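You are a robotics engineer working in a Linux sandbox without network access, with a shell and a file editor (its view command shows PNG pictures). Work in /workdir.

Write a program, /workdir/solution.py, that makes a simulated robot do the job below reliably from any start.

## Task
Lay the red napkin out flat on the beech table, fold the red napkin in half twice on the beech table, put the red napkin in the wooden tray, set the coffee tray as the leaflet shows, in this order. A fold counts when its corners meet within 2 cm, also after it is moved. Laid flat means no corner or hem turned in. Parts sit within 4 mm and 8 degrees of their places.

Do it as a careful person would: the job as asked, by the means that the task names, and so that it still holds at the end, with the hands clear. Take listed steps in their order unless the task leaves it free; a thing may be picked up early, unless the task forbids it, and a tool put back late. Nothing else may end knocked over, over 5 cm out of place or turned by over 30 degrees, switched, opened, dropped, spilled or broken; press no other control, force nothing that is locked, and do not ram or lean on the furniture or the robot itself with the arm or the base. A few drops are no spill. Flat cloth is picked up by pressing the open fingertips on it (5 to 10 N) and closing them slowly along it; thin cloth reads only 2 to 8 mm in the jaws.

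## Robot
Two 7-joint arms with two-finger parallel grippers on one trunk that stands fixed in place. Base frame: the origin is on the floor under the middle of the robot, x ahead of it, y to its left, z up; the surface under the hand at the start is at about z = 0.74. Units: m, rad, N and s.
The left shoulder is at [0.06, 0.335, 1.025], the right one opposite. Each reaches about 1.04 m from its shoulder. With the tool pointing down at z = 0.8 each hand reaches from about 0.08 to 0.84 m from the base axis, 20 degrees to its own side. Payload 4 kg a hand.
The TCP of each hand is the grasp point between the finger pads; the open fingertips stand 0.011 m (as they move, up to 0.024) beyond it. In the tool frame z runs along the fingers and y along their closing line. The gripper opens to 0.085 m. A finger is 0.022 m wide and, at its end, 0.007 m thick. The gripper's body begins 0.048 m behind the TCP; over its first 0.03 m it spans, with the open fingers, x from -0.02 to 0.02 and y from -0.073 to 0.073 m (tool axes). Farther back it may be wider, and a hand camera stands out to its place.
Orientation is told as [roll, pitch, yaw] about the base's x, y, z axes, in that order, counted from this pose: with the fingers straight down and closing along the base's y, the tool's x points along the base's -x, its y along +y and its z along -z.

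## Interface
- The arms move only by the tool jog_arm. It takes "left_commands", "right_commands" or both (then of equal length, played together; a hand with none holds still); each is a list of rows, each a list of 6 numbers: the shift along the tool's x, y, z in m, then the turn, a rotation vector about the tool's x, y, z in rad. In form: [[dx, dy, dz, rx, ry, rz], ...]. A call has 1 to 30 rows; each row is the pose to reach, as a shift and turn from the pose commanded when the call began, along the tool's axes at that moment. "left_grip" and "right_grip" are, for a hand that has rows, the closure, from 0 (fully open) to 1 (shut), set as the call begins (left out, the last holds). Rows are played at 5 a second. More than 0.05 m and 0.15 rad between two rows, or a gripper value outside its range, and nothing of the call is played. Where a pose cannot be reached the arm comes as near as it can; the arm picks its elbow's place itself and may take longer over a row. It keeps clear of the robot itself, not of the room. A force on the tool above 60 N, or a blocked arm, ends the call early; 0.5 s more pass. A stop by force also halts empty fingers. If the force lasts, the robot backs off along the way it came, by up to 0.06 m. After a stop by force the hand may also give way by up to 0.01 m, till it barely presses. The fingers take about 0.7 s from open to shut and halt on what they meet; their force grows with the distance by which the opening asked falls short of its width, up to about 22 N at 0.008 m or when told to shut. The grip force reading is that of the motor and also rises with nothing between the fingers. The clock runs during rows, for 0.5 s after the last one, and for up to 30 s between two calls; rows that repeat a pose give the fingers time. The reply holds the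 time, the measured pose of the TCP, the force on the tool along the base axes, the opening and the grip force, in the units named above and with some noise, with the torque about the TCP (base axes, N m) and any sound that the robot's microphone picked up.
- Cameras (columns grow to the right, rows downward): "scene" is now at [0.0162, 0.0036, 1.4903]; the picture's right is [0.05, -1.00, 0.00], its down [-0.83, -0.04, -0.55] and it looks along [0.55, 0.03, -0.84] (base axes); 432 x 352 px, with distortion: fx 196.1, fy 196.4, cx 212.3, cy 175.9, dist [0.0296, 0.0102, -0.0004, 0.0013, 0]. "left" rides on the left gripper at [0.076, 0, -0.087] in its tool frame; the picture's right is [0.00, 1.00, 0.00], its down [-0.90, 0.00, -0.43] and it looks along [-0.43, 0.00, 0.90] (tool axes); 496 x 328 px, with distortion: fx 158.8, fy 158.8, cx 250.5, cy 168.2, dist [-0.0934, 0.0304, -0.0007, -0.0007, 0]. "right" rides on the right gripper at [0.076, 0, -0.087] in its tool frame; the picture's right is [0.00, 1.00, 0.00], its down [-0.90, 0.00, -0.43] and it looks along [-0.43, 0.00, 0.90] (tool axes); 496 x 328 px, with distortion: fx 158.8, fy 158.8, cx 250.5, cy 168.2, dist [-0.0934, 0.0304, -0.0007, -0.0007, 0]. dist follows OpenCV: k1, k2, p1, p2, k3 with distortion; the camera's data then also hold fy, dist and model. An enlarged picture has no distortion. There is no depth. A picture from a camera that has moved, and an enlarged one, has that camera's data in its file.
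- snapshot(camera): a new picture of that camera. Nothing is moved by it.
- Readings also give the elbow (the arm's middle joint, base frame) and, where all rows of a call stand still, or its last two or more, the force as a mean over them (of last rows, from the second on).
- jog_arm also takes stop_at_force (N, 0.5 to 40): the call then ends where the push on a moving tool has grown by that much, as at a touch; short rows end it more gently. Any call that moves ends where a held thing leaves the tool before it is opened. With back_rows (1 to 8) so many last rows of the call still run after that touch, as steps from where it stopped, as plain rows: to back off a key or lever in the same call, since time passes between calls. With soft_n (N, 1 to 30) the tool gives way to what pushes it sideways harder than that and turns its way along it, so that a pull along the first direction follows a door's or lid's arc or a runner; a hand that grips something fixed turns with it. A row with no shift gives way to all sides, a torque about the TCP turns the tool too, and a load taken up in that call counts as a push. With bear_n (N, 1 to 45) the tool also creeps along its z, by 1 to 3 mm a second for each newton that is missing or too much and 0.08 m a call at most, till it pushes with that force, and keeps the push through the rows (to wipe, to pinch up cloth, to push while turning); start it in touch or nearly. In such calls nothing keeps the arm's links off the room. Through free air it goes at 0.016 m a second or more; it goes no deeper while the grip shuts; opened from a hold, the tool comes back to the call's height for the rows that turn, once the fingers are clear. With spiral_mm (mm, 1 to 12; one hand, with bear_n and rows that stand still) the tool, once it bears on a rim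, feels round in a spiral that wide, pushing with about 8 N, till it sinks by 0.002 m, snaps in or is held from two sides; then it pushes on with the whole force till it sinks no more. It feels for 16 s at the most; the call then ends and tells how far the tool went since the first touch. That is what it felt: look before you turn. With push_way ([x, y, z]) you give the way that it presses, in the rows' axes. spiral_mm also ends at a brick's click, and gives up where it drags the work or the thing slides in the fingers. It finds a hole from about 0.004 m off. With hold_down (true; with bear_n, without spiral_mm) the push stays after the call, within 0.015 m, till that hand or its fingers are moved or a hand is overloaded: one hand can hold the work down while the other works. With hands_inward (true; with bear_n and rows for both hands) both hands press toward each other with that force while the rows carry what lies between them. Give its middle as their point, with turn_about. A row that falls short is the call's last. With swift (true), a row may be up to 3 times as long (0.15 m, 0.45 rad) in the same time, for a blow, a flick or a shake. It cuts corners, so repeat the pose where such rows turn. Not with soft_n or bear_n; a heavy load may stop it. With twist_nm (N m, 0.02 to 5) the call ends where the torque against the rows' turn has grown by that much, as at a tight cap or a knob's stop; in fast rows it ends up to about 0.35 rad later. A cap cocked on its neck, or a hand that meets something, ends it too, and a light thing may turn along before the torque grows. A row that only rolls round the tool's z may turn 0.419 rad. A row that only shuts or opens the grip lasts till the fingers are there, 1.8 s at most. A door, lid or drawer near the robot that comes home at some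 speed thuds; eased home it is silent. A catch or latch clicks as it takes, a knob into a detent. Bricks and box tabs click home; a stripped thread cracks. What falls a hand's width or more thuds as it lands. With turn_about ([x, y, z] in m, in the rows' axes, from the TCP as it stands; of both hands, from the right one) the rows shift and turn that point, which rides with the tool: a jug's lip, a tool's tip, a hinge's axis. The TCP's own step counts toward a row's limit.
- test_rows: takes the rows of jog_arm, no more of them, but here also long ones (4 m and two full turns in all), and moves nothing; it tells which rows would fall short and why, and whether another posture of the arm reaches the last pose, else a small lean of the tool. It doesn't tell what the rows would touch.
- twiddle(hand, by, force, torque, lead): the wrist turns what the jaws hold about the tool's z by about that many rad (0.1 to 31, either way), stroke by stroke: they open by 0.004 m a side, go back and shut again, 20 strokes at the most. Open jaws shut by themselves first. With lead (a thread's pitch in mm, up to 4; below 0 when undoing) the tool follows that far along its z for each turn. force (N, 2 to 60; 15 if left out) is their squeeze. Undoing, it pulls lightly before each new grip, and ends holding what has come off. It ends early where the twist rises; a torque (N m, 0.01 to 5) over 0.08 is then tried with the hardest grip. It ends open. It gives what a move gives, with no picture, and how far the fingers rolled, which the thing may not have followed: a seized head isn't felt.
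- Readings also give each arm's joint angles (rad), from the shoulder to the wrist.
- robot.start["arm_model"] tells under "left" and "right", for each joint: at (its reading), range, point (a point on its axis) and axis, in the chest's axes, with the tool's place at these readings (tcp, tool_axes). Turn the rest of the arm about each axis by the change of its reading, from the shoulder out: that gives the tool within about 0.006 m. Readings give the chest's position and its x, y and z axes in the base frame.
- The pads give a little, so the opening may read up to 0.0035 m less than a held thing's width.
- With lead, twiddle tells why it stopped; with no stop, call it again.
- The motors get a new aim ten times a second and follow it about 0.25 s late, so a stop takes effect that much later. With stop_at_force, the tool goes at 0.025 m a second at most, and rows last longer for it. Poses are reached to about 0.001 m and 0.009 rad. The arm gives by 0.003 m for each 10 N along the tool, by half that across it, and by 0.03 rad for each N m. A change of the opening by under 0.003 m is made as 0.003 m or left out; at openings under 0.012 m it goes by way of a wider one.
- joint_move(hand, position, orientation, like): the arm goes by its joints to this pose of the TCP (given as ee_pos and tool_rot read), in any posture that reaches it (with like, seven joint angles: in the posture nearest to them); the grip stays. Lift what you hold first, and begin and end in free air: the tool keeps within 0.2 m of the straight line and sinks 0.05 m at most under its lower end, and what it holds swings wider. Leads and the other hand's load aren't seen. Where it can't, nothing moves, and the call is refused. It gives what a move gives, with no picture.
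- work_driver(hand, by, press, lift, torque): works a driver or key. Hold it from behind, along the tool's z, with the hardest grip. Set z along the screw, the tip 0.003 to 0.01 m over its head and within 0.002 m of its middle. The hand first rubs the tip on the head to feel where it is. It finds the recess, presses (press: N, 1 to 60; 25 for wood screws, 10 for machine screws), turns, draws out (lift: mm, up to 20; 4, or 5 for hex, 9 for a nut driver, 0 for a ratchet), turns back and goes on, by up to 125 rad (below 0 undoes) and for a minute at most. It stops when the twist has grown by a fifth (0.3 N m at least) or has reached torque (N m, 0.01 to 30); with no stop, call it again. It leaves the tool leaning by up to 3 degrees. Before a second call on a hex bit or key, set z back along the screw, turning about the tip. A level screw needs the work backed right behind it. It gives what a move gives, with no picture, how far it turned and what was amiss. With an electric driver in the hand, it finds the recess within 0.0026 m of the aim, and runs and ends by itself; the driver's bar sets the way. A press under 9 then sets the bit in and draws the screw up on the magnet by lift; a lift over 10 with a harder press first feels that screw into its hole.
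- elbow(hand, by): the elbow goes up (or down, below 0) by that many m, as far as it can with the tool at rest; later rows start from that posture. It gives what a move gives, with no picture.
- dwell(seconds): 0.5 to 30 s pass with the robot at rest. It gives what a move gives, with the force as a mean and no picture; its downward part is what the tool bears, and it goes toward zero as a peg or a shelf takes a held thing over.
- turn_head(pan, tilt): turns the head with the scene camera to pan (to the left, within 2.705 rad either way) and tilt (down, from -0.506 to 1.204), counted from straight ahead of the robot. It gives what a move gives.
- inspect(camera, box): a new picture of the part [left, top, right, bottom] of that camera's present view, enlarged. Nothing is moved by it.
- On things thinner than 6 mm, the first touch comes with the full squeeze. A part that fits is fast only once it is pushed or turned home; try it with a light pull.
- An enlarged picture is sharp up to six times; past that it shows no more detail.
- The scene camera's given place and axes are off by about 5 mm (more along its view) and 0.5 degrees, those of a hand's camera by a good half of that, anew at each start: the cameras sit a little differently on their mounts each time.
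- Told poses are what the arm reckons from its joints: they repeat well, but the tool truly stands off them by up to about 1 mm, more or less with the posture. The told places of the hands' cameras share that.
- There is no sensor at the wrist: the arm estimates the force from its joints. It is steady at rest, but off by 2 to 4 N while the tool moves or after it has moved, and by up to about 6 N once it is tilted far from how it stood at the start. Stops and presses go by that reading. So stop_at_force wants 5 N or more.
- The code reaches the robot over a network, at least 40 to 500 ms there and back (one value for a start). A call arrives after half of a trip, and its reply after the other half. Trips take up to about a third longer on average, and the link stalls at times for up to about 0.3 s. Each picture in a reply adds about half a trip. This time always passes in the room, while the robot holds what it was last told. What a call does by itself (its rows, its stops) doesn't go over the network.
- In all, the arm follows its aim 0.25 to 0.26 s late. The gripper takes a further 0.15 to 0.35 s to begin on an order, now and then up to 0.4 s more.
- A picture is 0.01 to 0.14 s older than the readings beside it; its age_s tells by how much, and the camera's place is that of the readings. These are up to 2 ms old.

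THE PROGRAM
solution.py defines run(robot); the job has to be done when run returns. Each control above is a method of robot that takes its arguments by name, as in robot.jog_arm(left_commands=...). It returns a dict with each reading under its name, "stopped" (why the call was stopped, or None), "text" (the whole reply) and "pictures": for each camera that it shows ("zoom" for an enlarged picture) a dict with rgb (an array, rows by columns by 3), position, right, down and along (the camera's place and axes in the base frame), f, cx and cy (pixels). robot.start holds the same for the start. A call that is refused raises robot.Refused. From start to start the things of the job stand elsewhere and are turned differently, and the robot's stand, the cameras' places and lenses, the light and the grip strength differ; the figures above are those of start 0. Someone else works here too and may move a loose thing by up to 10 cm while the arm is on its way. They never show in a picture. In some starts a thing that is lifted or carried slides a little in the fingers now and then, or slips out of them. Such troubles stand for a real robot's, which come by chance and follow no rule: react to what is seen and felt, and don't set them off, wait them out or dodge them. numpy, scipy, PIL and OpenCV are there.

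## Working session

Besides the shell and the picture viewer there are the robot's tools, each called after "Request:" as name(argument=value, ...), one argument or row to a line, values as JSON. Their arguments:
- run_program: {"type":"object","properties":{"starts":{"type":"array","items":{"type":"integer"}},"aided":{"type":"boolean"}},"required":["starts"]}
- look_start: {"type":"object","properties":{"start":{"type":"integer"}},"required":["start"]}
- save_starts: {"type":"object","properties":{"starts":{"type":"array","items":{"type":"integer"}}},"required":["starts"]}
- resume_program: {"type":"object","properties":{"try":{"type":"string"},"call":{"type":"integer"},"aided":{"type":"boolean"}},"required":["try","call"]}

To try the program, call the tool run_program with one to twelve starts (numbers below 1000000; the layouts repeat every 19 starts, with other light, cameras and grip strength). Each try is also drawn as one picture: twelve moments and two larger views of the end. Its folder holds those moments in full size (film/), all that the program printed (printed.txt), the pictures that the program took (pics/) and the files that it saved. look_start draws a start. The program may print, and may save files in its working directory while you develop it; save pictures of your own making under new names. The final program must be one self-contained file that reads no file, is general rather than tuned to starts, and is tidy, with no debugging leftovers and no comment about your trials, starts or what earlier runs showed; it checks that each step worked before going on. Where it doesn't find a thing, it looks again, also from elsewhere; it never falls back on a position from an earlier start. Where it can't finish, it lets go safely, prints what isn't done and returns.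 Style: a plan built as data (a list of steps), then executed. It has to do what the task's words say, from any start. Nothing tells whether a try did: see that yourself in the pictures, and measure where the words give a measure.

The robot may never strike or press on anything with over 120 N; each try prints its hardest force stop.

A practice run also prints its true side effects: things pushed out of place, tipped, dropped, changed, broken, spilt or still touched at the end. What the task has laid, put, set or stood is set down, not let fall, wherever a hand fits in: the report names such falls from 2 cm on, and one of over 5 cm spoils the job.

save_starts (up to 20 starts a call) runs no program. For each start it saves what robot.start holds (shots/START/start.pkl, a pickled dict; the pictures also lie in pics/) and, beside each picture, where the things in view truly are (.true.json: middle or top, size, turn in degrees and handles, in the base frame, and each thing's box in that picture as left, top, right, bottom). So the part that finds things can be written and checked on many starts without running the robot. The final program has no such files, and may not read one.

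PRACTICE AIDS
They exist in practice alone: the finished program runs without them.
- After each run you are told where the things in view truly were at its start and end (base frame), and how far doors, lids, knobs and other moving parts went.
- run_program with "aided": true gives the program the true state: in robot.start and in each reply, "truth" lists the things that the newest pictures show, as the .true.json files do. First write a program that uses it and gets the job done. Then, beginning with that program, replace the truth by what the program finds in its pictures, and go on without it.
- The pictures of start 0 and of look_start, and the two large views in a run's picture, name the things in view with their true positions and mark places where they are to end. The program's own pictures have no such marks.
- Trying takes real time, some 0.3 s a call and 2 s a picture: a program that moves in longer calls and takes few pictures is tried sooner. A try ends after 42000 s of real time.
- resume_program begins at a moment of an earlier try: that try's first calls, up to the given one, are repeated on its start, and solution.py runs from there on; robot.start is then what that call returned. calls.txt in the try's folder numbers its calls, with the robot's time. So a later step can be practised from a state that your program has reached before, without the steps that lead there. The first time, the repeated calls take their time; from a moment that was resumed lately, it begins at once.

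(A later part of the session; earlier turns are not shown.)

```bash
cd /workdir; cat src/55_coffee.py
```

```text
# ---------------------------------------------------------------- finding the coffee things

PART_TRAYS = ("crockery tray", "coffee tray")
SEATS = {"cup": ("saucer", 0.005), "lid": ("dish", 0.0215)}   # what these stand on, and how high above its foot

# The radii and heights of upright cylinders that cover each part, however it is turned.
HULLS = {"saucer": [(0.046, 0.020)], "cup": [(0.0285, 0.055), (0.046, 0.050)], "tumbler": [(0.025, 0.072)],
         "dish": [(0.027, 0.027)], "lid": [(0.0275, 0.018), (0.018, 0.028), (0.007, 0.046)],
         "bottle": [(0.015, 0.060), (0.008, 0.080)]}
CUP_HANDLE = (0.037, 0.0, 0.050)


def hand_points(gap):
    """Points on the outside of the fingers, the hand's body and its camera, in the tool's axes."""
    finger = ((0, 0), (0.008, 0), (0.008, 0.015), (0.011, 0.03), (0.022, 0.04), (0.031, 0.05), (0.033, 0.075))
    return np.array([(x, sense * (gap / 2 + out), fingertip(gap) - back)
                     for out, back in finger for sense in (1, -1) for x in (-0.012, 0, 0.012)]
                    + [(x, sense * y, z) for x in (-0.02, 0, 0.02) for sense in (1, -1)
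                       for y, z in ((0.053 + gap / 5, -0.043), (0.07, -0.06), (0.07, -0.09))]
                    + [(x, y, -0.065) for x in (-0.03, 0.03, 0.065, 0.10) for y in (-0.025, 0, 0.025)]
                    + [(x, y, z) for x in (-0.045, 0.045) for y in (-0.045, 0.045) for z in (-0.12, -0.2)])


def obstacles(job, name):
    """Cylinders that cover the other parts, as rows of x, y, top and radius."""
    return [(*part.place((0, 0, height)), radius)
            for part in job.parts.values() if part.name != name for radius, height in HULLS[part.name]]


def strain(job, tool, outline, posts):
    """How ill a pose suits the right arm: not at all if it is within reach and the outline clears these cylinders."""
    reach = wrist_reach("right", tool)
    points = tool[:3] + outline @ axes_of(tool).T
    xy, z = points[:, :2], points[:, 2]
    things = job.room.things
    room = np.min([things["leaflet"].outside_by(xy) + 0.3 * (z - TABLE_Z) - 0.01, z - TABLE_Z + 0.008]
                  + [np.maximum(np.abs(things[tray].outside_by(xy)), z - FLOOR_Z) for tray in PART_TRAYS]
                  + [np.maximum(length(xy - (x, y)) - radius, z - top) for x, y, top, radius in posts])
    beyond = max(WRIST_NEAREST + 0.005 - reach, reach - 0.68, 0.28 - length(wrist_of(tool)[:2]), 0)
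    return (beyond / 0.015) ** 2 + (max(0.015 - room, 0) / 0.012) ** 2 + 3 * (not yaw_allowed("right", tool))


def stand_over(job, xy, z, facing=None):
    """Hold the right hand's camera nearly over this place, at a yaw that suits the arm and lets it see this heading."""
    rig = job.rig
    now = rig.aim["right"]

    def cost(tool):
        near_leaflet = job.room.things["leaflet"].outside_by(hand_discs(tool)[:2]).min()
        blind = facing is not None and abs(wrap(tool[5] - facing)) > 1.5
        return (50 * max(wrist_reach("right", tool) - 0.66, 0) + 3 * (not yaw_allowed("right", tool)) + blind
                + 30 * max(0.03 - near_leaflet, 0) + 0.1 * abs(tool[5] - now[5]))

    tool = min((pose(xy + 0.05 * unit(yaw), z, yaw) for yaw in np.radians(np.arange(-300, 1, 30))), key=cost)
    rig.dash({"right": [shifted(now, max(0.90 - now[2], 0)), leaned_into_reach("right", tool)]}, {"right": FULL_GAP})


def floor_under(job, name, xy):
    """The height of a part's foot if it stands here."""
    base, rise = SEATS.get(name, (None, 0))
    if base in job.parts and length(job.parts[base].foot[:2] - xy) < 0.015:
        return job.parts[base].foot[2] + rise
    on_tray = min(job.room.things[tray].outside_by(xy) for tray in PART_TRAYS) < 0.005
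    return FLOOR_Z if on_tray else TABLE_Z


def view_over(job, xy):
    """A view down on this place, with the parts that are set left out."""
    stand_over(job, xy, 0.98)
    view = View(job.rig.snapshot("right"), 0.8)
    for name in job.parts_set:
        view.blank(job.parts[name].bounds(0.002))
    return view


def look_over(job, xy):
    """Note where the parts that are not yet set stand about this place. Returns those that show."""
    view, feet = view_over(job, xy), at_height(xy + lattice(np.eye(2) * 0.003, 60), FLOOR_Z)
    found = parts_in(view, feet, set(SHAPES) - set(job.parts_set))
    for name, part in found.items():
        part.axes = upright(job.parts[name].turn if name in job.parts else job.room.things["crockery tray"].yaw)
    job.parts.update(found)
    return found


def close_view(job, part, margin=0.015):
    return View(job.rig.enlarge("right", part.bounds(margin)), 1.2)


def two_close_views(job, part):
    rig = job.rig
    stand_over(job, part.middle[:2], 0.91)
    first = close_view(job, part, 0.025)
    rig.dash({"right": shifted(rig.aim["right"], xy=-0.07 * unit(rig.aim["right"][5]))})
    return [first, close_view(job, part, 0.025)]


def look_for_fallen(job, name, xy):
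    """The part's pose if it lies on its side about this place, else None."""
    middles = at_height(xy + lattice(np.eye(2) * 0.004, 38), FLOOR_Z + FALLEN[name].radius)
    view = view_over(job, xy)
    parts_in(view, middles - (0, 0, FALLEN[name].radius), set(SHAPES) - {name, *job.parts_set})
    rough = fallen_part_in(view, middles, name)
    part = rough.fitted_freely(two_close_views(job, rough))
    return part if part.fallen and part.score > part.shape.least else None


def look_closely(job, rough):
    """The part's exact pose, from two pictures taken near where it is thought to stand, or None."""
    name, views = rough.name, two_close_views(job, rough)
    foot = at_height(rough.foot[:2], floor_under(job, name, rough.foot[:2]))
    part = Part(name, foot, upright(rough.turn)).fitted(views, 0.012)
    leaning = part.fitted(views, 0.001, free=5)
    if leaning.tilt > np.radians(5) and leaning.score > part.score + 0.03:
        part = leaning
    if part.score < part.shape.least:
        return None
    if part.shape.period and name != "bottle":
        part = part.with_marks_found(views) or part
    job.parts[name] = part
    return part


def read_label(job, bottle):
    """The bottle, turned as its label shows when it is looked at from one side after another."""
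    for aside in (0.0, np.pi / 2, -np.pi / 2, np.pi):
        facing = bottle.turn + np.pi / 2 + aside
        stand_over(job, bottle.foot[:2] - 0.1 * unit(facing), 0.88, facing)
        views = [close_view(job, bottle)]
        seen = bottle.fitted(views, 0.003).with_marks_found(views)
        if seen:
            job.parts["bottle"] = Part("bottle", bottle.foot, seen.axes, bottle.score)
            return job.parts["bottle"]
    return None


def find_part(job, name):
    """Look for a part on the crockery tray, then where it was last, then all round; first standing, then fallen."""
    crockery, tray = (job.room.things[tray].centre for tray in PART_TRAYS)
    likely = [crockery, job.parts[name].middle[:2]] if name in job.parts else [crockery]
    around = [centre + (0, aside) for centre in (crockery, tray) for aside in (0.18, -0.18)]
    for places in (likely, [tray, crockery + (0.12, 0), *around]):
        for xy in places:
            found = look_over(job, xy)
            part = look_closely(job, found[name]) if name in found else None
            if part and name == "bottle":
                part = read_label(job, part)
            if part:
                return part
        for xy in places[::-1] if name in FALLEN else ():
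            part = look_for_fallen(job, name, xy)
            if part:
                return part
    raise StepFailed(f"the {name} is not to be seen")


def move_coffee_tray(job, tray):
    """Note a new pose of the copper tray, and so of the parts on it."""
    old, job.room.things["coffee tray"] = job.room.things["coffee tray"], tray
    for part in map(job.parts.get, job.parts_set):
        part.foot[:2], part.axes = tray.place(old.local(part.foot[:2])), upright(tray.yaw - old.yaw) @ part.axes


def track_coffee_tray(job):
    """Bring the copper tray's place up to date if its rim shows elsewhere. Tells whether it shows at all."""
    things = job.room.things
    tray, score = tray_in(View(job.rig.snapshot("right"), 0.8), things["coffee tray"], 0.11)
    if score > 0.55 and length(tray.corners() - things["coffee tray"].corners()).max() > 0.012:
        move_coffee_tray(job, tray)
    return score > 0.55


def rings_in(picture, tray):
    """The rings that show, each as its place on the tray and its pixel."""
    found = [(local, ring_in(picture, tray.place(local), radius, 0.014)) for local, radius in RINGS.values()]
    return [(local, picture.project(at_height(xy, FLOOR_Z))) for local, xy in found if xy is not None]


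def gauge_camera(job):
    """See the copper tray's rings from three sides. That tells where the tray is and how the right camera sits."""
    rig, things = job.rig, job.room.things
    job.park()
    for _ in range(4):
        sightings = []
        for yaw in (-np.pi / 2, -np.pi, -0.3):
            rig.dash({"right": pose(things["coffee tray"].centre + 0.04 * unit(yaw), 0.93, yaw)})
            track_coffee_tray(job)
            tray = things["coffee tray"]
            picture = rig.enlarge("right", at_height(tray.corners(), FLOOR_Z))
            if len(rings_in(picture, tray)) < 3 <= len(rings_in(picture, Box(tray.centre, tray.yaw + np.pi, tray.size))):
                tray.yaw += np.pi
            sightings += [(picture, *ring) for ring in rings_in(picture, tray)]

        def misfit(guess):
            box = Box(guess[:2], guess[2], tray.size)
            off = [picture.corrected(guess[3:]).project(at_height(box.place(local), FLOOR_Z)) - pixel
                   for picture, local, pixel in sightings]
            return np.concatenate([np.ravel(off) / 0.4, guess[3:6] / 0.003, guess[6:] / 0.005])

        if len(sightings) >= 7:
            fit = least_squares(misfit, [*tray.centre, tray.yaw, *np.zeros(6)], x_scale=0.001, loss="soft_l1", f_scale=2)
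            scatter = np.percentile(np.abs(fit.fun[:-6]), 75)
            if scatter < 5:
                things["coffee tray"] = Box(fit.x[:2], fit.x[2], tray.size)
                rig.camera_error["right"] += fit.x[3:]
                if scatter < 2.3 and length(fit.x[3:6]) < 0.005:
                    return
    raise StepFailed("the rings on the coffee tray are not to be seen")


# ---------------------------------------------------------------- setting the coffee tray

# For each part: its width in the jaws, the opening to come with, the radius and the height of the point to take it
# by, how far the tool leans outward there, and into how many ways to grip it a full turn is divided.
HOLDS = {"saucer": (0.003, 0.014, 0.0456, 0.0203, 0.56, 48), "cup": (0.057, 0.073, 0.0, 0.040, 0.0, 48),
         "tumbler": (0.048, 0.064, 0.0, 0.055, 0.0, 10), "dish": (0.054, 0.067, 0.0, 0.022, 0.0, 48),
         "lid": (0.0124, 0.030, 0.0, 0.040, 0.0, 24), "bottle": (0.030, 0.042, 0.0, 0.047, 0.0, 48)}
FINGER_OVERLAP = 0.010   # how far the fingertips go past that point


class Grip:
    """A way to hold a part: the tool's pose in the part's own axes."""

    def __init__(self, name, yaw, pitch):
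        self.width, self.opening, radius, height, lean, _ = HOLDS[name]
        self.yaw, self.pitch = yaw, pitch
        straight = axes_of(pose((0, 0), 0, yaw, roll=-lean))
        self.axes = straight @ Rotation.from_rotvec((0, pitch, 0)).as_matrix()
        self.position = (at_height(radius * unit(yaw + np.pi / 2), height)
                         + (FINGER_OVERLAP - fingertip(self.width)) * self.axes[:, 2])
        self.way_out = -straight[:, 2] * (SHAPES[name].height - height + FINGER_OVERLAP + 0.015)

    def tool(self, part, clear=False):
        """The tool's pose on the part, or just clear of it."""
        tool = pose_from(part.place(self.position + clear * self.way_out), part.axes @ self.axes, 0.0)
        middle = middle_yaw("right", wrist_of(tool))
        tool[5] = middle + wrap(tool[5] - middle)
        return tool

    def held(self, name, tool):
        """The part's pose while the tool holds it."""
        axes = axes_of(tool) @ self.axes.T
        return Part(name, tool[:3] - axes @ self.position, axes)

    def holds(self, gap):
        return gap > max(self.width - 0.008, 0.0007)


class CrossGrip(Grip):
    """A way to hold a fallen part: across its middle, with the tool aslant, so that it can also hold it upright."""

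    def __init__(self, name, yaw, pitch):
        super().__init__(name, yaw, pitch)
        self.opening = min(self.width + 0.024, FULL_GAP)
        self.position = (0, 0, min(HOLDS[name][3], 0.04)) + (0.005 - fingertip(self.width)) * self.axes[:, 2]
        self.way_out = -0.055 * self.axes[:, 2]


def place_of(job, name):
    """The pose that the leaflet gives a part."""
    tray = job.room.things["coffee tray"]
    if name in SEATS:
        base, rise = SEATS[name]
        return Part(name, job.parts[base].place((0, 0, rise)), upright(tray.yaw))
    return Part(name, at_height(tray.place(RINGS[name][0]), FLOOR_Z), upright(tray.yaw))


def choose_grip(job, part, goal):
    """The grip that suits both places best, and how much a plain round part is to be turned from its old lie."""
    _, opening, _, _, lean, ways = HOLDS[part.name]
    yaws, outline = 2 * np.pi * np.arange(ways) / ways, hand_points(opening)
    twists = wrap(yaws[None, :] - yaws[:, None])
    posts = {where: obstacles(job, part.name) + [(*where.place(CUP_HANDLE), 0.009)] * (part.name == "cup")
             for where in (part, goal)}
    options = []
    for pitch in [0.0] if lean else np.linspace(-0.3, 0.3, 7):
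        grips = [Grip(part.name, yaw, pitch) for yaw in yaws]
        here, there = (np.array([strain(job, grip.tool(where), outline, posts[where]) for grip in grips])
                       for where in (part, goal))
        costs = here[:, None] + there + (100 if part.shape.period else 1) * np.abs(twists) + 0.5 * abs(pitch)
        costs += 0.02 * np.abs([grip.tool(part)[5] + 1.0 for grip in grips])[:, None]
        first, last = np.unravel_index(np.argmin(costs), costs.shape)
        options.append((costs[first, last], grips[first], twists[first, last]))
    return min(options, key=lambda option: option[0])[1:]


def pick_up(job, part, grip):
    """Close the jaws on the part, if it is still there. Tells whether they hold it."""
    rig, clear = job.rig, grip.tool(part, clear=True)
    rig.dash({"right": shifted(clear, max(0.90 - clear[2], 0.0))}, {"right": grip.opening})
    rig.move({"right": clear}, speed=0.15, rest=1)
    seen = part.fitted([close_view(job, part)], 0.008)
    if seen.score < 0.6 * part.shape.least or length(seen.foot - part.foot) > 0.004:
        return False
    if rig.move({"right": grip.tool(part)}, speed=0.025, rest=1, stop_at_force=8):
        rig.stay(["right"], gap=max(grip.width - 0.012, 0.0), rows=3)
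        if grip.holds(rig.gap("right")) and rig.gap("right") < grip.width + 0.006:
            return True
        rig.stay(["right"], gap=grip.opening)
    rig.move({"right": clear}, speed=0.08)
    return False


def carry(job, part, grip, places):
    """Carry the part over these tool places, as low as is safe. Tells whether it is still held."""
    rig, start, posts = job.rig, job.rig.aim["right"], obstacles(job, part.name)
    load = Part(part.name, (0, 0, 0), np.eye(3)).bounds(0.016 if part.name == "cup" else 0.0)
    outline = np.concatenate([hand_points(grip.width), (load - grip.position) @ grip.axes])

    def route(z):
        return [shifted(tool, z - tool[2]) for tool in (start, *places)]

    def worst(z):
        return max(strain(job, tool, outline, posts)
                   for first, last in itertools.pairwise(route(z)) for tool in np.linspace(first, last, 12))

    lowest = max(tool[2] for tool in places) + 0.03
    height = min(lowest + np.arange(0, 0.1, 0.01), key=lambda z: worst(z) + z)
    rig.move({"right": route(height)[:1]}, speed=0.08)
    if grip.holds(rig.gap("right")):
        rig.move({"right": route(height)[1:2]}, speed=0.15, spin=0.6, rest=1)
    job.parts[part.name] = grip.held(part.name, rig.aim["right"])
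    return grip.holds(rig.gap("right"))


def sight_place(job, name):
    """Look at the ring or the part that this part is to stand on. Tells whether it is where it was thought."""
    rig, tray, goal = job.rig, job.room.things["coffee tray"], place_of(job, name)
    if name in SEATS:
        base = job.parts[SEATS[name][0]]
        seen = base.fitted([close_view(job, base)], 0.010)
        xy = seen.foot[:2] if seen.score > 0.6 * base.shape.least else None
    else:
        xy = ring_in(rig.enlarge("right", goal.bounds(0.015)), goal.foot[:2], RINGS[name][1], 0.014)
    if xy is None:
        return False
    shift = xy - goal.foot[:2]
    if length(shift) > 0.002:
        move_coffee_tray(job, Box(tray.centre + shift, tray.yaw, tray.size))
    return True


def set_down(job, name, grip, tool):
    """Lower the held part till it stands, with the tool at about this pose, and let go. Tells whether it got there."""
    rig = job.rig
    above = shifted(tool, max(rig.aim["right"][2] - tool[2], 0.03))
    rig.move({"right": [above, shifted(tool, 0.03)]}, speed=0.12, rest=1)
    if rig.move({"right": shifted(tool, 0.005)}, speed=0.025, stop_at_force=6):
        rig.move({"right": shifted(tool, -0.001)}, speed=0.008, rest=1, stop_at_force=6)
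    if rig.aim["right"][2] > tool[2] + 0.003 and grip.holds(rig.gap("right")) and "force" not in (rig.reply["stopped"] or ""):
        rig.move({"right": above}, speed=0.08, rest=1)
        return False
    job.parts[name] = grip.held(name, rig.aim["right"])
    rig.stay(["right"], gap=grip.opening, rows=2)
    clear = grip.tool(job.parts[name], clear=True)
    if not rig.move({"right": clear}, speed=0.06):
        rig.move({"right": clear}, speed=0.06)
    return True


def put_down(job, part, grip, twist):
    """Carry the part to its place and stand it there. Where that fails, stand it back where it was."""
    rig = job.rig

    def goal():
        place = place_of(job, part.name)
        return grip.tool(Part(part.name, place.foot, place.axes @ upright(twist)))

    for _ in range(4):
        if not carry(job, part, grip, [shifted(goal(), xy=0.055 * unit(goal()[5])), goal()]):
            return
        sighted = sight_place(job, part.name)
        if sighted and set_down(job, part.name, grip, goal()):
            return
        rig.move({"right": shifted(rig.aim["right"], 0.06)}, speed=0.12, rest=1)
        if sighted:
            rig.repose("right", shifted(grip.tool(part), 0.16))
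        else:
            track_coffee_tray(job)
    if carry(job, part, grip, [grip.tool(part)]) and not set_down(job, part.name, grip, grip.tool(part)):
        raise StepFailed(f"the {part.name} could not be set down")


def stand_up(job, part):
    """Turn a fallen part upright and stand it on a free place beside the crockery tray or on it."""
    room, name, posts = job.room, part.name, obstacles(job, part.name)
    crockery = room.things["crockery tray"]
    places = crockery.centre + lattice(np.eye(2) * 0.04, 6)
    off_rim = crockery.outside_by(places)
    places = places[room.on_table(places, 0.06) & (room.clearance(places, but="crockery tray") > 0.06)
                    & (np.abs(off_rim) > 0.04) & (off_rim < 0.085)
                    & np.all([length(places - (x, y)) > radius + 0.055 for x, y, _, radius in posts], axis=0)]
    goals = [Part(name, at_height(xy, floor_under(job, name, xy) - 0.002), upright(turn))
             for xy in places for turn in np.radians(np.arange(0, 360, 30))]

    def cost(grip, where):
        tool = grip.tool(where)
        toward_robot = -axes_of(tool)[:2, 2] @ direction(tool[:2] - (0.06, -0.335))
        return strain(job, tool, hand_points(grip.opening), posts) + 8 * max(toward_robot - 0.6, 0) + tool[4] ** 2

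    grips = [CrossGrip(name, yaw, sense * pitch) for yaw in (0, np.pi) for sense in (1, -1)
             for pitch in np.linspace(0.3, 1.3, 6)]
    grips = sorted(grips, key=lambda grip: cost(grip, part))[:5]
    options = [(here + cost(grip, goal) + 0.3 * abs(grip.tool(goal)[5] - yaw) + 2 * length(goal.foot - part.foot), grip, goal)
               for grip in grips for here, yaw in [(cost(grip, part), grip.tool(part)[5])] for goal in goals]
    _, grip, goal = min(options, key=lambda option: option[0] + job.chance.normal(0, 0.2))
    job.parts[name] = part
    if pick_up(job, part, grip) and carry(job, part, grip, [grip.tool(goal)]):
        if not set_down(job, name, grip, grip.tool(goal)):
            raise StepFailed(f"the {name} could not be set down")
    job.rig.move({"right": shifted(job.rig.aim["right"], 0.08)})


def sits_at(part, goal, slack=1.0):
    """Whether a part stands at its place, with room to spare for the camera's error."""
    turn = wrap(part.turn - goal.turn, part.shape.period) if part.shape.period else 0.0
    return (length(part.foot - goal.foot) < 0.0025 * slack and abs(turn) < np.radians(5) * slack
            and part.tilt < np.radians(5) * slack)


def set_part(job, name):
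    """Bring one part to its place on the coffee tray, and see that it stands there."""
    part = None
    for attempt in range(8):
        if job.rig.wound_up("right"):
            job.park(["right"])
        part = part or find_part(job, name)
        if part.fallen:
            stand_up(job, part)
            part = None
            continue
        grip, twist = choose_grip(job, part, place_of(job, name))
        if pick_up(job, part, grip):
            put_down(job, part, grip, twist)
        part = look_closely(job, job.parts[name])
        if part and sits_at(part, place_of(job, name), 1.0 + 0.08 * attempt):
            job.parts_set.append(name)
            return
    raise StepFailed(f"the {name} would not stand at its place")
```

```bash
cd /workdir; cat src/20_room.py src/30_clothvis.py src/35_job.py
```

```text
# ---------------------------------------------------------------- seeing the table

class Box:
    """A rectangle on the table. Its yaw is the heading of its first side."""

    def __init__(self, centre, yaw, size):
        self.centre, self.yaw, self.size = np.array(centre, float), float(yaw), np.array(size, float)

    def place(self, local):
        return self.centre + turned(local, self.yaw)

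    def local(self, xy):
        return turned(xy - self.centre, -self.yaw)

    def corners(self):
        return self.place(self.size / 2 * [(1, 1), (-1, 1), (-1, -1), (1, -1)])

    def outside_by(self, xy):
        return np.max(np.abs(self.local(xy)) - self.size / 2, axis=-1)


def best_box(view, feature, size, yaws, front_only=False):
    """The rectangle of this size in which the feature most exceeds that of its surround, and by how much."""
    reach = int((length(size) / 2 + 0.03) / view.step)
    offsets = -np.moveaxis(np.mgrid[-reach:reach + 1, -reach:reach + 1], 0, -1) * view.step
    found = []
    for yaw in yaws:
        shape = Box((0, 0), yaw, size)
        outside = shape.outside_by(offsets)
        inner = np.clip(0.5 - outside / view.step, 0, 1) * (1 + 2 * (outside > -0.02))
        outer = np.clip(0.5 + outside / view.step, 0, 1) * (outside < 0.02)
        if front_only:
            outer *= shape.local(offsets)[..., 1] < 0
        kernel = inner / inner.sum() - outer / outer.sum()
        response = cv2.filter2D(feature.astype(np.float32), -1, kernel.astype(np.float32),
                                borderType=cv2.BORDER_CONSTANT)
        _, score, _, pixel = cv2.minMaxLoc(response)
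        found.append((score, Box(view.place(pixel), yaw, size)))
    return max(found, key=lambda option: option[0])


def first_fall(places, profile, by):
    """The first of the places at which the profile has dropped by so much within three steps."""
    return float(places[3 + np.argmax(np.append(profile[:-4] - profile[3:-1], np.inf) > by)])


def tones(view, wood):
    """How much redder, yellower and lighter than the bare wood each place is."""
    return [channel - np.median(channel[wood & view.seen])
            for channel in (view.red, view.yellow, np.log(view.rgb[..., 1]))]


# For each thing: the size and the height of its outline, and its colour as a function of the tones.
OUTLINES = {
    "crockery tray": ((0.27, 0.19), 0.006, lambda red, yellow, light: (-red - 0.2) / 0.15 * (light < 0.3)),
    "wooden tray": ((0.245, 0.245), 0.018,
                    lambda red, yellow, light: (red - 0.3 * np.clip(light, -0.5, 0.5) - 0.04) / 0.2 * (yellow > -0.05)),
    "leaflet": ((0.42, 0.02), 0.005, lambda red, yellow, light: (-yellow - 0.08) / 0.1 * np.clip(light / 0.2, 0, 1)),
    "coffee tray": ((0.25, 0.15), 0.007,
                    lambda red, yellow, light: np.maximum((yellow - 0.03) / 0.2, (light - 0.3) / 0.15)),
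}


class Room:
    """Where the table's edges, the three trays and the leaflet are."""

    def __init__(self, picture):
        low, high = (0.1, -0.8), (0.9, 0.72)
        view = TopView(picture, low, high, 0.004, TABLE_Z)
        x, y = view.xy[..., 0], view.xy[..., 1]
        middle = (x > 0.28) & (x < 0.62) & (np.abs(y) < 0.55)
        _, yellow, light = tones(view, middle)
        near, aside = x[:, 0] < 0.33, y[0] > 0.4
        self.front = first_fall(x[near, 0], np.median(light[near][:, np.abs(y[0]) < 0.5], axis=1), 0.22) + 0.006
        tint = np.median(yellow[(x[:, 0] > 0.4) & (x[:, 0] < 0.9)][:, aside], axis=0)
        self.left = first_fall(y[0, aside][::-1], tint[::-1], 0.12) - 0.004
        self.things = {}
        for name, (_, height, _) in OUTLINES.items():
            view = TopView(picture, low, high, 0.004, TABLE_Z + height)
            if not self._find(name, view, middle, np.radians(np.arange(-134, -45, 2))):
                raise StepFailed(f"the {name} is not to be seen")

    def _find(self, name, view, wood, yaws):
        size, _, colour = OUTLINES[name]
        free = view.seen & self.on_table(view.xy, -0.02) & (self.clearance(view.xy, but=name) > -0.005)
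        if name == "leaflet":
            free &= (view.xy[..., 0] > self.front + 0.2) & (np.abs(view.xy[..., 1]) < 0.5)
        elif "leaflet" in self.things:
            free &= view.xy[..., 0] < self.back(view.xy[..., 1])
        feature = np.clip(colour(*tones(view, wood)), 0, 1) * free
        score, box = best_box(view, feature, np.array(size), yaws, front_only=name == "leaflet")
        if score > 0.25:
            self.things[name] = Box(box.place((0, 0.09)), box.yaw, (0.42, 0.2)) if name == "leaflet" else box
        return score > 0.25

    def find_again(self, name, picture):
        """Bring a tray's place up to date from a nearer picture. Tells whether it shows there."""
        box = self.things[name]
        view = TopView(picture, box.centre - 0.3, box.centre + 0.3, 0.0025, TABLE_Z + OUTLINES[name][1])
        wood = self.on_table(view.xy) & (self.clearance(view.xy) > 0.01)
        return self._find(name, view, wood, box.yaw + np.radians(np.arange(-30, 31, 1.5)))

    def shift(self, offset):
        self.front, self.left = self.front + offset[0], self.left + offset[1]
        for box in self.things.values():
            box.centre += offset

    def on_table(self, xy, margin=0.0):
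        return (xy[..., 0] > self.front + margin) & (xy[..., 1] < self.left - margin)

    def clearance(self, xy, but=None):
        """How far these points are from the trays and the leaflet."""
        return np.min([np.ones(np.shape(xy)[:-1])]
                      + [box.outside_by(xy) for name, box in self.things.items() if name != but], axis=0)

    def free_sides(self):
        """The least and the greatest y of the free strip between the trays."""
        return (max(self.things[name].corners()[:, 1].max() for name in ("coffee tray", "crockery tray")),
                self.things["wooden tray"].corners()[:, 1].min())

    def back(self, y):
        """The x of the leaflet's foot line at this y."""
        leaflet = self.things["leaflet"]
        foot = leaflet.place((0, -0.1))
        return foot[0] + (y - foot[1]) / np.tan(leaflet.yaw)


# ---------------------------------------------------------------- seeing the napkin

NAPKIN = 0.295
CHECK_PERIOD = 0.03425
STRIPE_WIDTH = 0.0145
FIRST_STRIPE = (0.006, 0.020)   # from a hem to the middle of its first red stripe: two hems of each kind


def stripes(distance, first):
    off = np.abs(wrap(distance - first, CHECK_PERIOD))
    return np.clip((STRIPE_WIDTH / 2 - off) / 0.004 + 0.5, 0, 1)


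def gingham(across, along):
    """Redness of the check pattern where these two stripe profiles cross."""
    return (0.17 * np.add.outer(across, along) + 0.34 * np.outer(across, along)).astype(np.float32)


def cloth_tones(view):
    """The redness that shows the checks, and the tint that tells wood from cloth."""
    return (1 - np.exp(-view.red)).astype(np.float32), np.clip(view.yellow - 0.2 * view.red, -0.4, 0.8).astype(np.float32)


class Corner:
    """A true corner of the napkin, lying open on the table."""

    def __init__(self, xy, legs, kinds, score, index):
        self.xy, self.legs, self.score, self.index = xy, legs, score, index
        self.parity = sum(kinds) % 2    # neighbouring corners differ in this


class Cloth:
    """The napkin's outline in a top view, with the hems and corners that its pattern confirms."""

    def __init__(self, view, allowed, tint_play=np.inf):
        self.view = view
        self.usable = usable = view.seen & allowed
        self.redness, tint = cloth_tones(view)
        wood = (tint > np.percentile(tint[usable], 90) - 0.13) & usable
        wood_tint, wood_red = np.median(tint[wood]), np.median(view.red[wood])
        bright = view.rgb[..., 0] > 0.3 * np.median(view.rgb[..., 0][wood])
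        checks = (view.red > wood_red + 0.4) & (tint < wood_tint - 0.1) & bright & usable
        whites = ndimage.maximum_filter(checks, 25) & (view.red < wood_red) & bright
        white_tint, pink_tint = np.percentile(tint[whites], (25, 75)) if whites.any() else (-1.0, -1.0)
        limit = min(wood_tint - np.clip(0.55 * (wood_tint - white_tint), 0.05, 0.125), pink_tint + tint_play)
        mask = (tint < limit) & (view.red > min(wood_red - 0.55, -0.1)) & bright & usable
        mask = ndimage.binary_opening(mask | checks, np.ones((3, 3)))
        labels, count = ndimage.label(mask)
        votes = np.bincount(labels[checks], minlength=count + 1)
        votes[0] = 0
        self.found = votes.max() * view.step ** 2 > 4e-5
        if not self.found:
            return
        self.mask = ndimage.binary_fill_holes(labels == votes.argmax())
        self.area = self.mask.sum() * view.step ** 2
        self.middle = view.xy[self.mask].mean(axis=0)
        self._trace_outline()
        self.hem = self._hem_scores() > 0.72
        self.corners = self._find_corners()

    def _trace_outline(self):
        """Outline points 1 mm apart, counterclockwise, with their inward normals."""
        contours = cv2.findContours(self.mask.astype(np.uint8), cv2.RETR_EXTERNAL, cv2.CHAIN_APPROX_NONE)[0]
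        points = self.view.place(max(contours, key=len)[:, 0])
        points = ndimage.gaussian_filter1d(points, 1.0, axis=0, mode="wrap")
        if cv2.contourArea(points.astype(np.float32), True) < 0:
            points = points[::-1]
        points = np.vstack([points, points[:1]])
        run = np.concatenate([[0], np.cumsum(length(np.diff(points, axis=0)))])
        even = np.arange(0, run[-1], 0.001)
        self.outline = np.stack([np.interp(even, run, points[:, k]) for k in (0, 1)], axis=1)
        tangent = ndimage.gaussian_filter1d(self.outline, 6, axis=0, order=1, mode="wrap")
        self.normal = turned(tangent / length(tangent)[:, None], np.pi / 2)
        self.cut = self.view.at(ndimage.binary_erosion(self.usable, iterations=3), self.outline) < 0.5

    def _hem_scores(self):
        """For each outline point, how well the pattern beside it fits a hem rather than a fold."""
        depth, along = np.arange(2, 31) * 0.001, np.arange(-18, 19) * 0.001
        strip = self.view.at(self.redness, self.outline[:, None] + self.normal[:, None] * depth[:, None])
        strip = np.pad(strip, ((18, 18), (0, 0)), mode="wrap")
        scores = [cv2.matchTemplate(strip, gingham(stripes(along, phase), stripes(depth, first)),
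                                    cv2.TM_CCOEFF_NORMED)[:, 0]
                  for first in FIRST_STRIPE for phase in np.arange(16) * CHECK_PERIOD / 16]
        return np.where(self.cut, 0, np.max(scores, axis=0))

    def _find_corners(self):
        outline, count = self.outline, len(self.outline)
        ahead, behind = np.roll(outline, -15, axis=0) - outline, np.roll(outline, 15, axis=0) - outline
        angle = (np.arctan2(behind[:, 1], behind[:, 0]) - np.arctan2(ahead[:, 1], ahead[:, 0])) % (2 * np.pi)
        sharpest = (angle == ndimage.minimum_filter1d(angle, 21, mode="wrap")) & (angle < 2.2) & ~self.cut
        depth = np.arange(2, 36) * 0.001
        corners = []
        for index in np.flatnonzero(sharpest):
            legs = []
            for sense in (1, -1):
                points = outline[(index + sense * np.arange(4, 28)) % count]
                axis = np.linalg.svd(points - points.mean(axis=0), full_matrices=False)[2][0]
                legs.append((points.mean(axis=0), axis * np.sign(axis @ (points[-1] - points[0]))))
            (a, u), (b, v) = legs
            if abs(u @ v) > 0.55:
                continue
            xy = a + u * np.linalg.solve(np.column_stack([u, -v]), b - a)[0]
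            if length(xy - outline[index]) > 0.006:
                continue
            patch = self.view.at(self.redness, xy + depth[:, None, None] * u + depth[None, :, None] * v)
            score, kinds = max(
                (correlation(patch, gingham(stripes(depth, FIRST_STRIPE[i]), stripes(depth, FIRST_STRIPE[j]))), (i, j))
                for i in (0, 1) for j in (0, 1))
            if score > 0.72:
                corners.append(Corner(xy, (u, v), kinds, score, index))
        return corners

    def hem_runs(self):
        """Stretches of the outline that are one hem, as (first index, number of points)."""
        count = len(self.outline)
        hem = ndimage.minimum_filter1d(ndimage.maximum_filter1d(self.hem, 25, mode="wrap"), 25, mode="wrap")
        for corner in self.corners:
            hem[(corner.index + np.arange(-30, 31)) % count] = True
        bend = np.sum(np.roll(self.normal, 9, axis=0) * np.roll(self.normal, -9, axis=0), axis=1)
        for corner in self.corners:
            bend[(corner.index + np.arange(-22, 23)) % count] = 1
        hem &= bend > 0.8
        hem[[corner.index for corner in self.corners]] = False
        starts = np.flatnonzero(hem & ~np.roll(hem, 1))
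        return [(int(first), int(np.argmin(np.roll(hem, -first)))) for first in starts]

    def weave_at(self, xy):
        """The heading of the checks about these places, to within a quarter turn."""
        down, right = np.gradient(cv2.GaussianBlur(self.redness, (0, 0), 1.5))
        slope = down + 1j * right
        votes = slope ** 4 / (np.abs(slope) ** 2 + 1e-9) * ndimage.binary_erosion(self.mask, iterations=4)
        real, imaginary = (self.view.at(cv2.GaussianBlur(part, (0, 0), 12), xy) for part in (votes.real, votes.imag))
        return np.arctan2(imaginary, real) / 4

    def quadrangle(self):
        """The outline's four outermost points: far left, near left, near right and far right."""
        yaw = wrap(np.radians(cv2.minAreaRect((1000 * self.outline).astype(np.float32))[2]), np.pi / 2)
        return self.outline[np.argmax(self.outline @ unit(yaw + np.pi / 4 + np.pi / 2 * np.arange(4)), axis=0)]

    def frame(self):
        """Where the lines through the outline's four sides meet: the corners, as they would be if none were turned in."""
        ends = np.roll(self.quadrangle(), -1, axis=0)
        lines = []
        for first, last in zip(self.quadrangle(), ends):
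            along, aside = turned(self.outline - first, -heading(last - first)).T
            on_side = (np.abs(along / length(last - first) - 0.5) < 0.42) & (np.abs(aside) < 0.04)
            if on_side.sum() < 10:
                return self.quadrangle()
            vx, vy, x, y = cv2.fitLine((1000 * self.outline[on_side]).astype(np.float32), cv2.DIST_L1, 0, 0.01, 0.01).ravel()
            lines.append((-vy, vx, (vx * y - vy * x) / 1000))
        pairs = np.stack([lines, np.roll(lines, 1, axis=0)], axis=1).astype(float)
        return np.array([np.linalg.lstsq(pair[:, :2], pair[:, 2], rcond=None)[0] for pair in pairs])

    def sides(self):
        """The lengths of the frame's left, near, right and far sides."""
        corners = self.frame()
        return length(np.roll(corners, -1, axis=0) - corners)

    def bulge(self):
        """How far the outline strays from the frame."""
        polygon = (1000 * self.frame()).astype(np.float32)
        return max(abs(cv2.pointPolygonTest(polygon, point, True)) for point in (1000 * self.outline[::4]).tolist()) / 1000

    def blunted(self):
        """By how much the outline falls short of each corner of the frame."""
        corners = self.frame()
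        outward = corners - corners.mean(axis=0)
        outward /= length(outward)[:, None]
        return np.sum(corners * outward, axis=1) - (self.outline @ outward.T).max(axis=0)

    def edge_towards(self, xy, way):
        """Where a line from this place in this direction leaves the cloth."""
        ahead, aside = turned(self.outline - xy, -heading(way)).T
        return xy + way * ahead[np.abs(aside) < max(0.01, 2 * np.abs(aside).min())].max()

    def shift_to(self, view, xy):
        """How far the part about this place lies elsewhere in another top view, and how alike the two are."""
        patch = xy - np.moveaxis(np.mgrid[-40:41, -40:41], 0, -1) * view.step
        level = self.view.at(ndimage.binary_erosion(self.usable, iterations=6), patch).round()
        likeness = sum(weight * cv2.matchTemplate(theirs, self.view.at(ours, patch), cv2.TM_CCOEFF_NORMED, mask=level)
                       for weight, ours, theirs in zip((0.3, 0.7), cloth_tones(self.view), cloth_tones(view)))
        likeness = np.nan_to_num(likeness, posinf=0.0, neginf=0.0)
        shifts = view.xy[40:-40, 40:-40] - xy
        best = np.unravel_index(np.argmax(likeness - 2 * (length(shifts) > CHECK_PERIOD / 2)), likeness.shape)
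        return shifts[best], float(likeness[best])

    def first_stripe(self, edge, inward, depth):
        """How far in from this point the red stripes begin, to within a period, going by the checks at this depth."""
        steps = np.linspace(-CHECK_PERIOD, CHECK_PERIOD, 64, endpoint=False)
        patch = edge + (depth + steps)[:, None, None] * inward + 0.5 * steps[:, None] * turned(inward, np.pi / 2)
        wave = self.view.at(self.redness, patch).mean(axis=1) @ np.exp(2j * np.pi * (depth + steps) / CHECK_PERIOD)
        return float(np.angle(wave)) * CHECK_PERIOD / (2 * np.pi)

    def frame_corner(self, number):
        """This corner of the frame, and the directions of its two sides."""
        corner, after, _, before = np.roll(self.frame(), -number, axis=0)
        return corner, np.array([direction(after - corner), direction(before - corner)])

    def corner_stripes(self, number):
        """How far from this corner of the frame the red stripes begin, along each of its two sides."""
        corner, legs = self.frame_corner(number)
        return np.array([self.first_stripe(corner + 0.04 * across, along, 0.04) for along, across in (legs, legs[::-1])])

    def evenness(self, number):
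        """How well the checks near this corner of the frame fit those of one smooth layer."""
        (corner, legs), depth = self.frame_corner(number), np.arange(20, 72) * 0.001
        patch = self.view.at(self.redness, corner + depth[:, None, None] * legs[0] + depth[None, :, None] * legs[1])
        return correlation(patch, gingham(*(stripes(depth, first) for first in self.corner_stripes(number))))


# ---------------------------------------------------------------- getting ready, and the wooden tray

PARKED = {"left": pose((0.42, 0.40), 1.03, np.pi / 2), "right": pose((0.42, -0.42), 1.03, -np.pi / 2)}
RIM_MIDDLE = 0.1165      # from the wooden tray's centre
STRIP_WIDTH = 0.50       # the free strip wanted for spreading the napkin


def way_to_park(hand, tool):
    """Up first, and apart from the other hand before turning."""
    lifted = pose(tool[:2], max(tool[2], 0.90), tool[5])
    return [lifted, pose(0.65 * tool[:2] + 0.35 * PARKED[hand][:2], max(tool[2], 0.96), tool[5]), PARKED[hand]]


class Job:
    """The robot and what it knows of the table."""

    def __init__(self, robot):
        self.rig = Rig(robot)
        self.room = None
        self.tray_shift = np.zeros(2)    # how far the robot itself has slid the wooden tray
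        self.misses = 0                  # pinches in a row that did not get the napkin
        self.top_stripes = None          # where the stripes begin at the corner that the folds bring to the top
        self.chance = np.random.default_rng(0)
        self.parts = {}
        self.parts_set = []

    def park(self, hands=HANDS):
        """Raise these hands and take them to the sides, out of the scene camera's view and of each other's way."""
        rig = self.rig
        for _ in range(3):
            away = [hand for hand in hands if length(rig.aim[hand][:3] - PARKED[hand][:3]) > 0.03]
            if away:
                rig.dash({hand: way_to_park(hand, rig.aim[hand]) for hand in away})
            astray = [hand for hand in away if rig.wound_up(hand) or length(rig.aim[hand] - PARKED[hand]) > 0.1]
            if all([rig.repose(hand, shifted(PARKED[hand], 0.02)) for hand in astray]):
                return

    def strip_middle(self):
        """The y at which the napkin is laid out."""
        right, left = self.room.free_sides()
        return float(np.clip(0.0, right + 0.21, max(left - 0.21, right + 0.21)))


def survey(job):
    """Bring the arms into their usual posture and find the things on the table."""
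    rig = job.rig
    for hand in HANDS:
        if rig.wound_up(hand) or rig.reply[hand + "_joint angles"][6] < 0.9:
            rig.repose(hand, pose((0.45, 0.27 * SIDE[hand]), 1.05, 0.0))
    rig.level_head()
    rig.dash({"left": pose((0.42, 0.40), 1.08, np.pi / 2), "right": pose((0.42, -0.45), 1.08, -np.pi / 2)})
    for hand in HANDS:
        rig.gauge_by_fingers(hand)
    scene = rig.snapshot("scene")
    job.room = room = Room(scene)
    from_afar = room.things["wooden tray"]
    near = look_at_wooden_tray(job)
    offset = near.centre - from_afar.centre
    if length(offset) < 0.035:
        room.things["wooden tray"] = from_afar
        room.shift(offset)
        rig.camera_error["scene"][:3] = scene.axes @ at_height(offset, 0.0)
    room.things["wooden tray"] = near


def look_at_wooden_tray(job):
    for height in (1.06, 1.11):
        job.rig.dash({"left": pose(job.room.things["wooden tray"].centre + (0, 0.06), height, np.pi / 2)})
        if job.room.find_again("wooden tray", job.rig.snapshot("left")):
            return job.room.things["wooden tray"]
    raise StepFailed("the wooden tray is not to be seen")


def slide_wooden_tray(job, shift):
    """Take the tray by the middle of its left rim and slide it, till it has been slid by this much in all."""
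    rig, room = job.rig, job.room
    for _ in range(6):
        tray = room.things["wooden tray"]
        if length(shift - job.tray_shift) < 0.012:
            return
        outward = np.pi / 2 + wrap(tray.yaw, np.pi / 2)
        grip = pose(tray.centre + RIM_MIDDLE * unit(outward), 0.780, outward + np.pi / 2)
        rig.dash({"left": shifted(grip, 0.25)}, {"left": 0.045})
        if not room.find_again("wooden tray", rig.snapshot("left")):
            look_at_wooden_tray(job)
        if length(room.things["wooden tray"].centre - tray.centre) > 0.012:
            continue
        rig.move({"left": shifted(grip, 0.03)}, rest=1)
        if rig.move({"left": grip}, speed=0.025, stop_at_force=8):
            rig.stay(["left"], gap=0.0)
            if 0.002 < rig.gap("left") < 0.02:
                rig.move({"left": shifted(grip, xy=shift - job.tray_shift)}, speed=0.15, rest=1)
                way = rig.aim["left"][:2] - grip[:2]
                job.tray_shift += way
                room.things["wooden tray"] = Box(tray.centre + way, tray.yaw, tray.size)
            rig.stay(["left"], gap=0.04)
        rig.move({"left": shifted(rig.aim["left"], 0.08)}, go_on=True)
        look_at_wooden_tray(job)
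    raise StepFailed("the wooden tray would not slide")


def make_room(job):
    """Slide the wooden tray aside, as far as spreading the napkin needs."""
    room = job.room
    right, left = room.free_sides()
    way = min(STRIP_WIDTH - (left - right), room.left - 0.01 - room.things["wooden tray"].corners()[:, 1].max())
    if way > 0.03:
        slide_wooden_tray(job, job.tray_shift + (0, way))


def return_wooden_tray(job):
    slide_wooden_tray(job, np.zeros(2))
```

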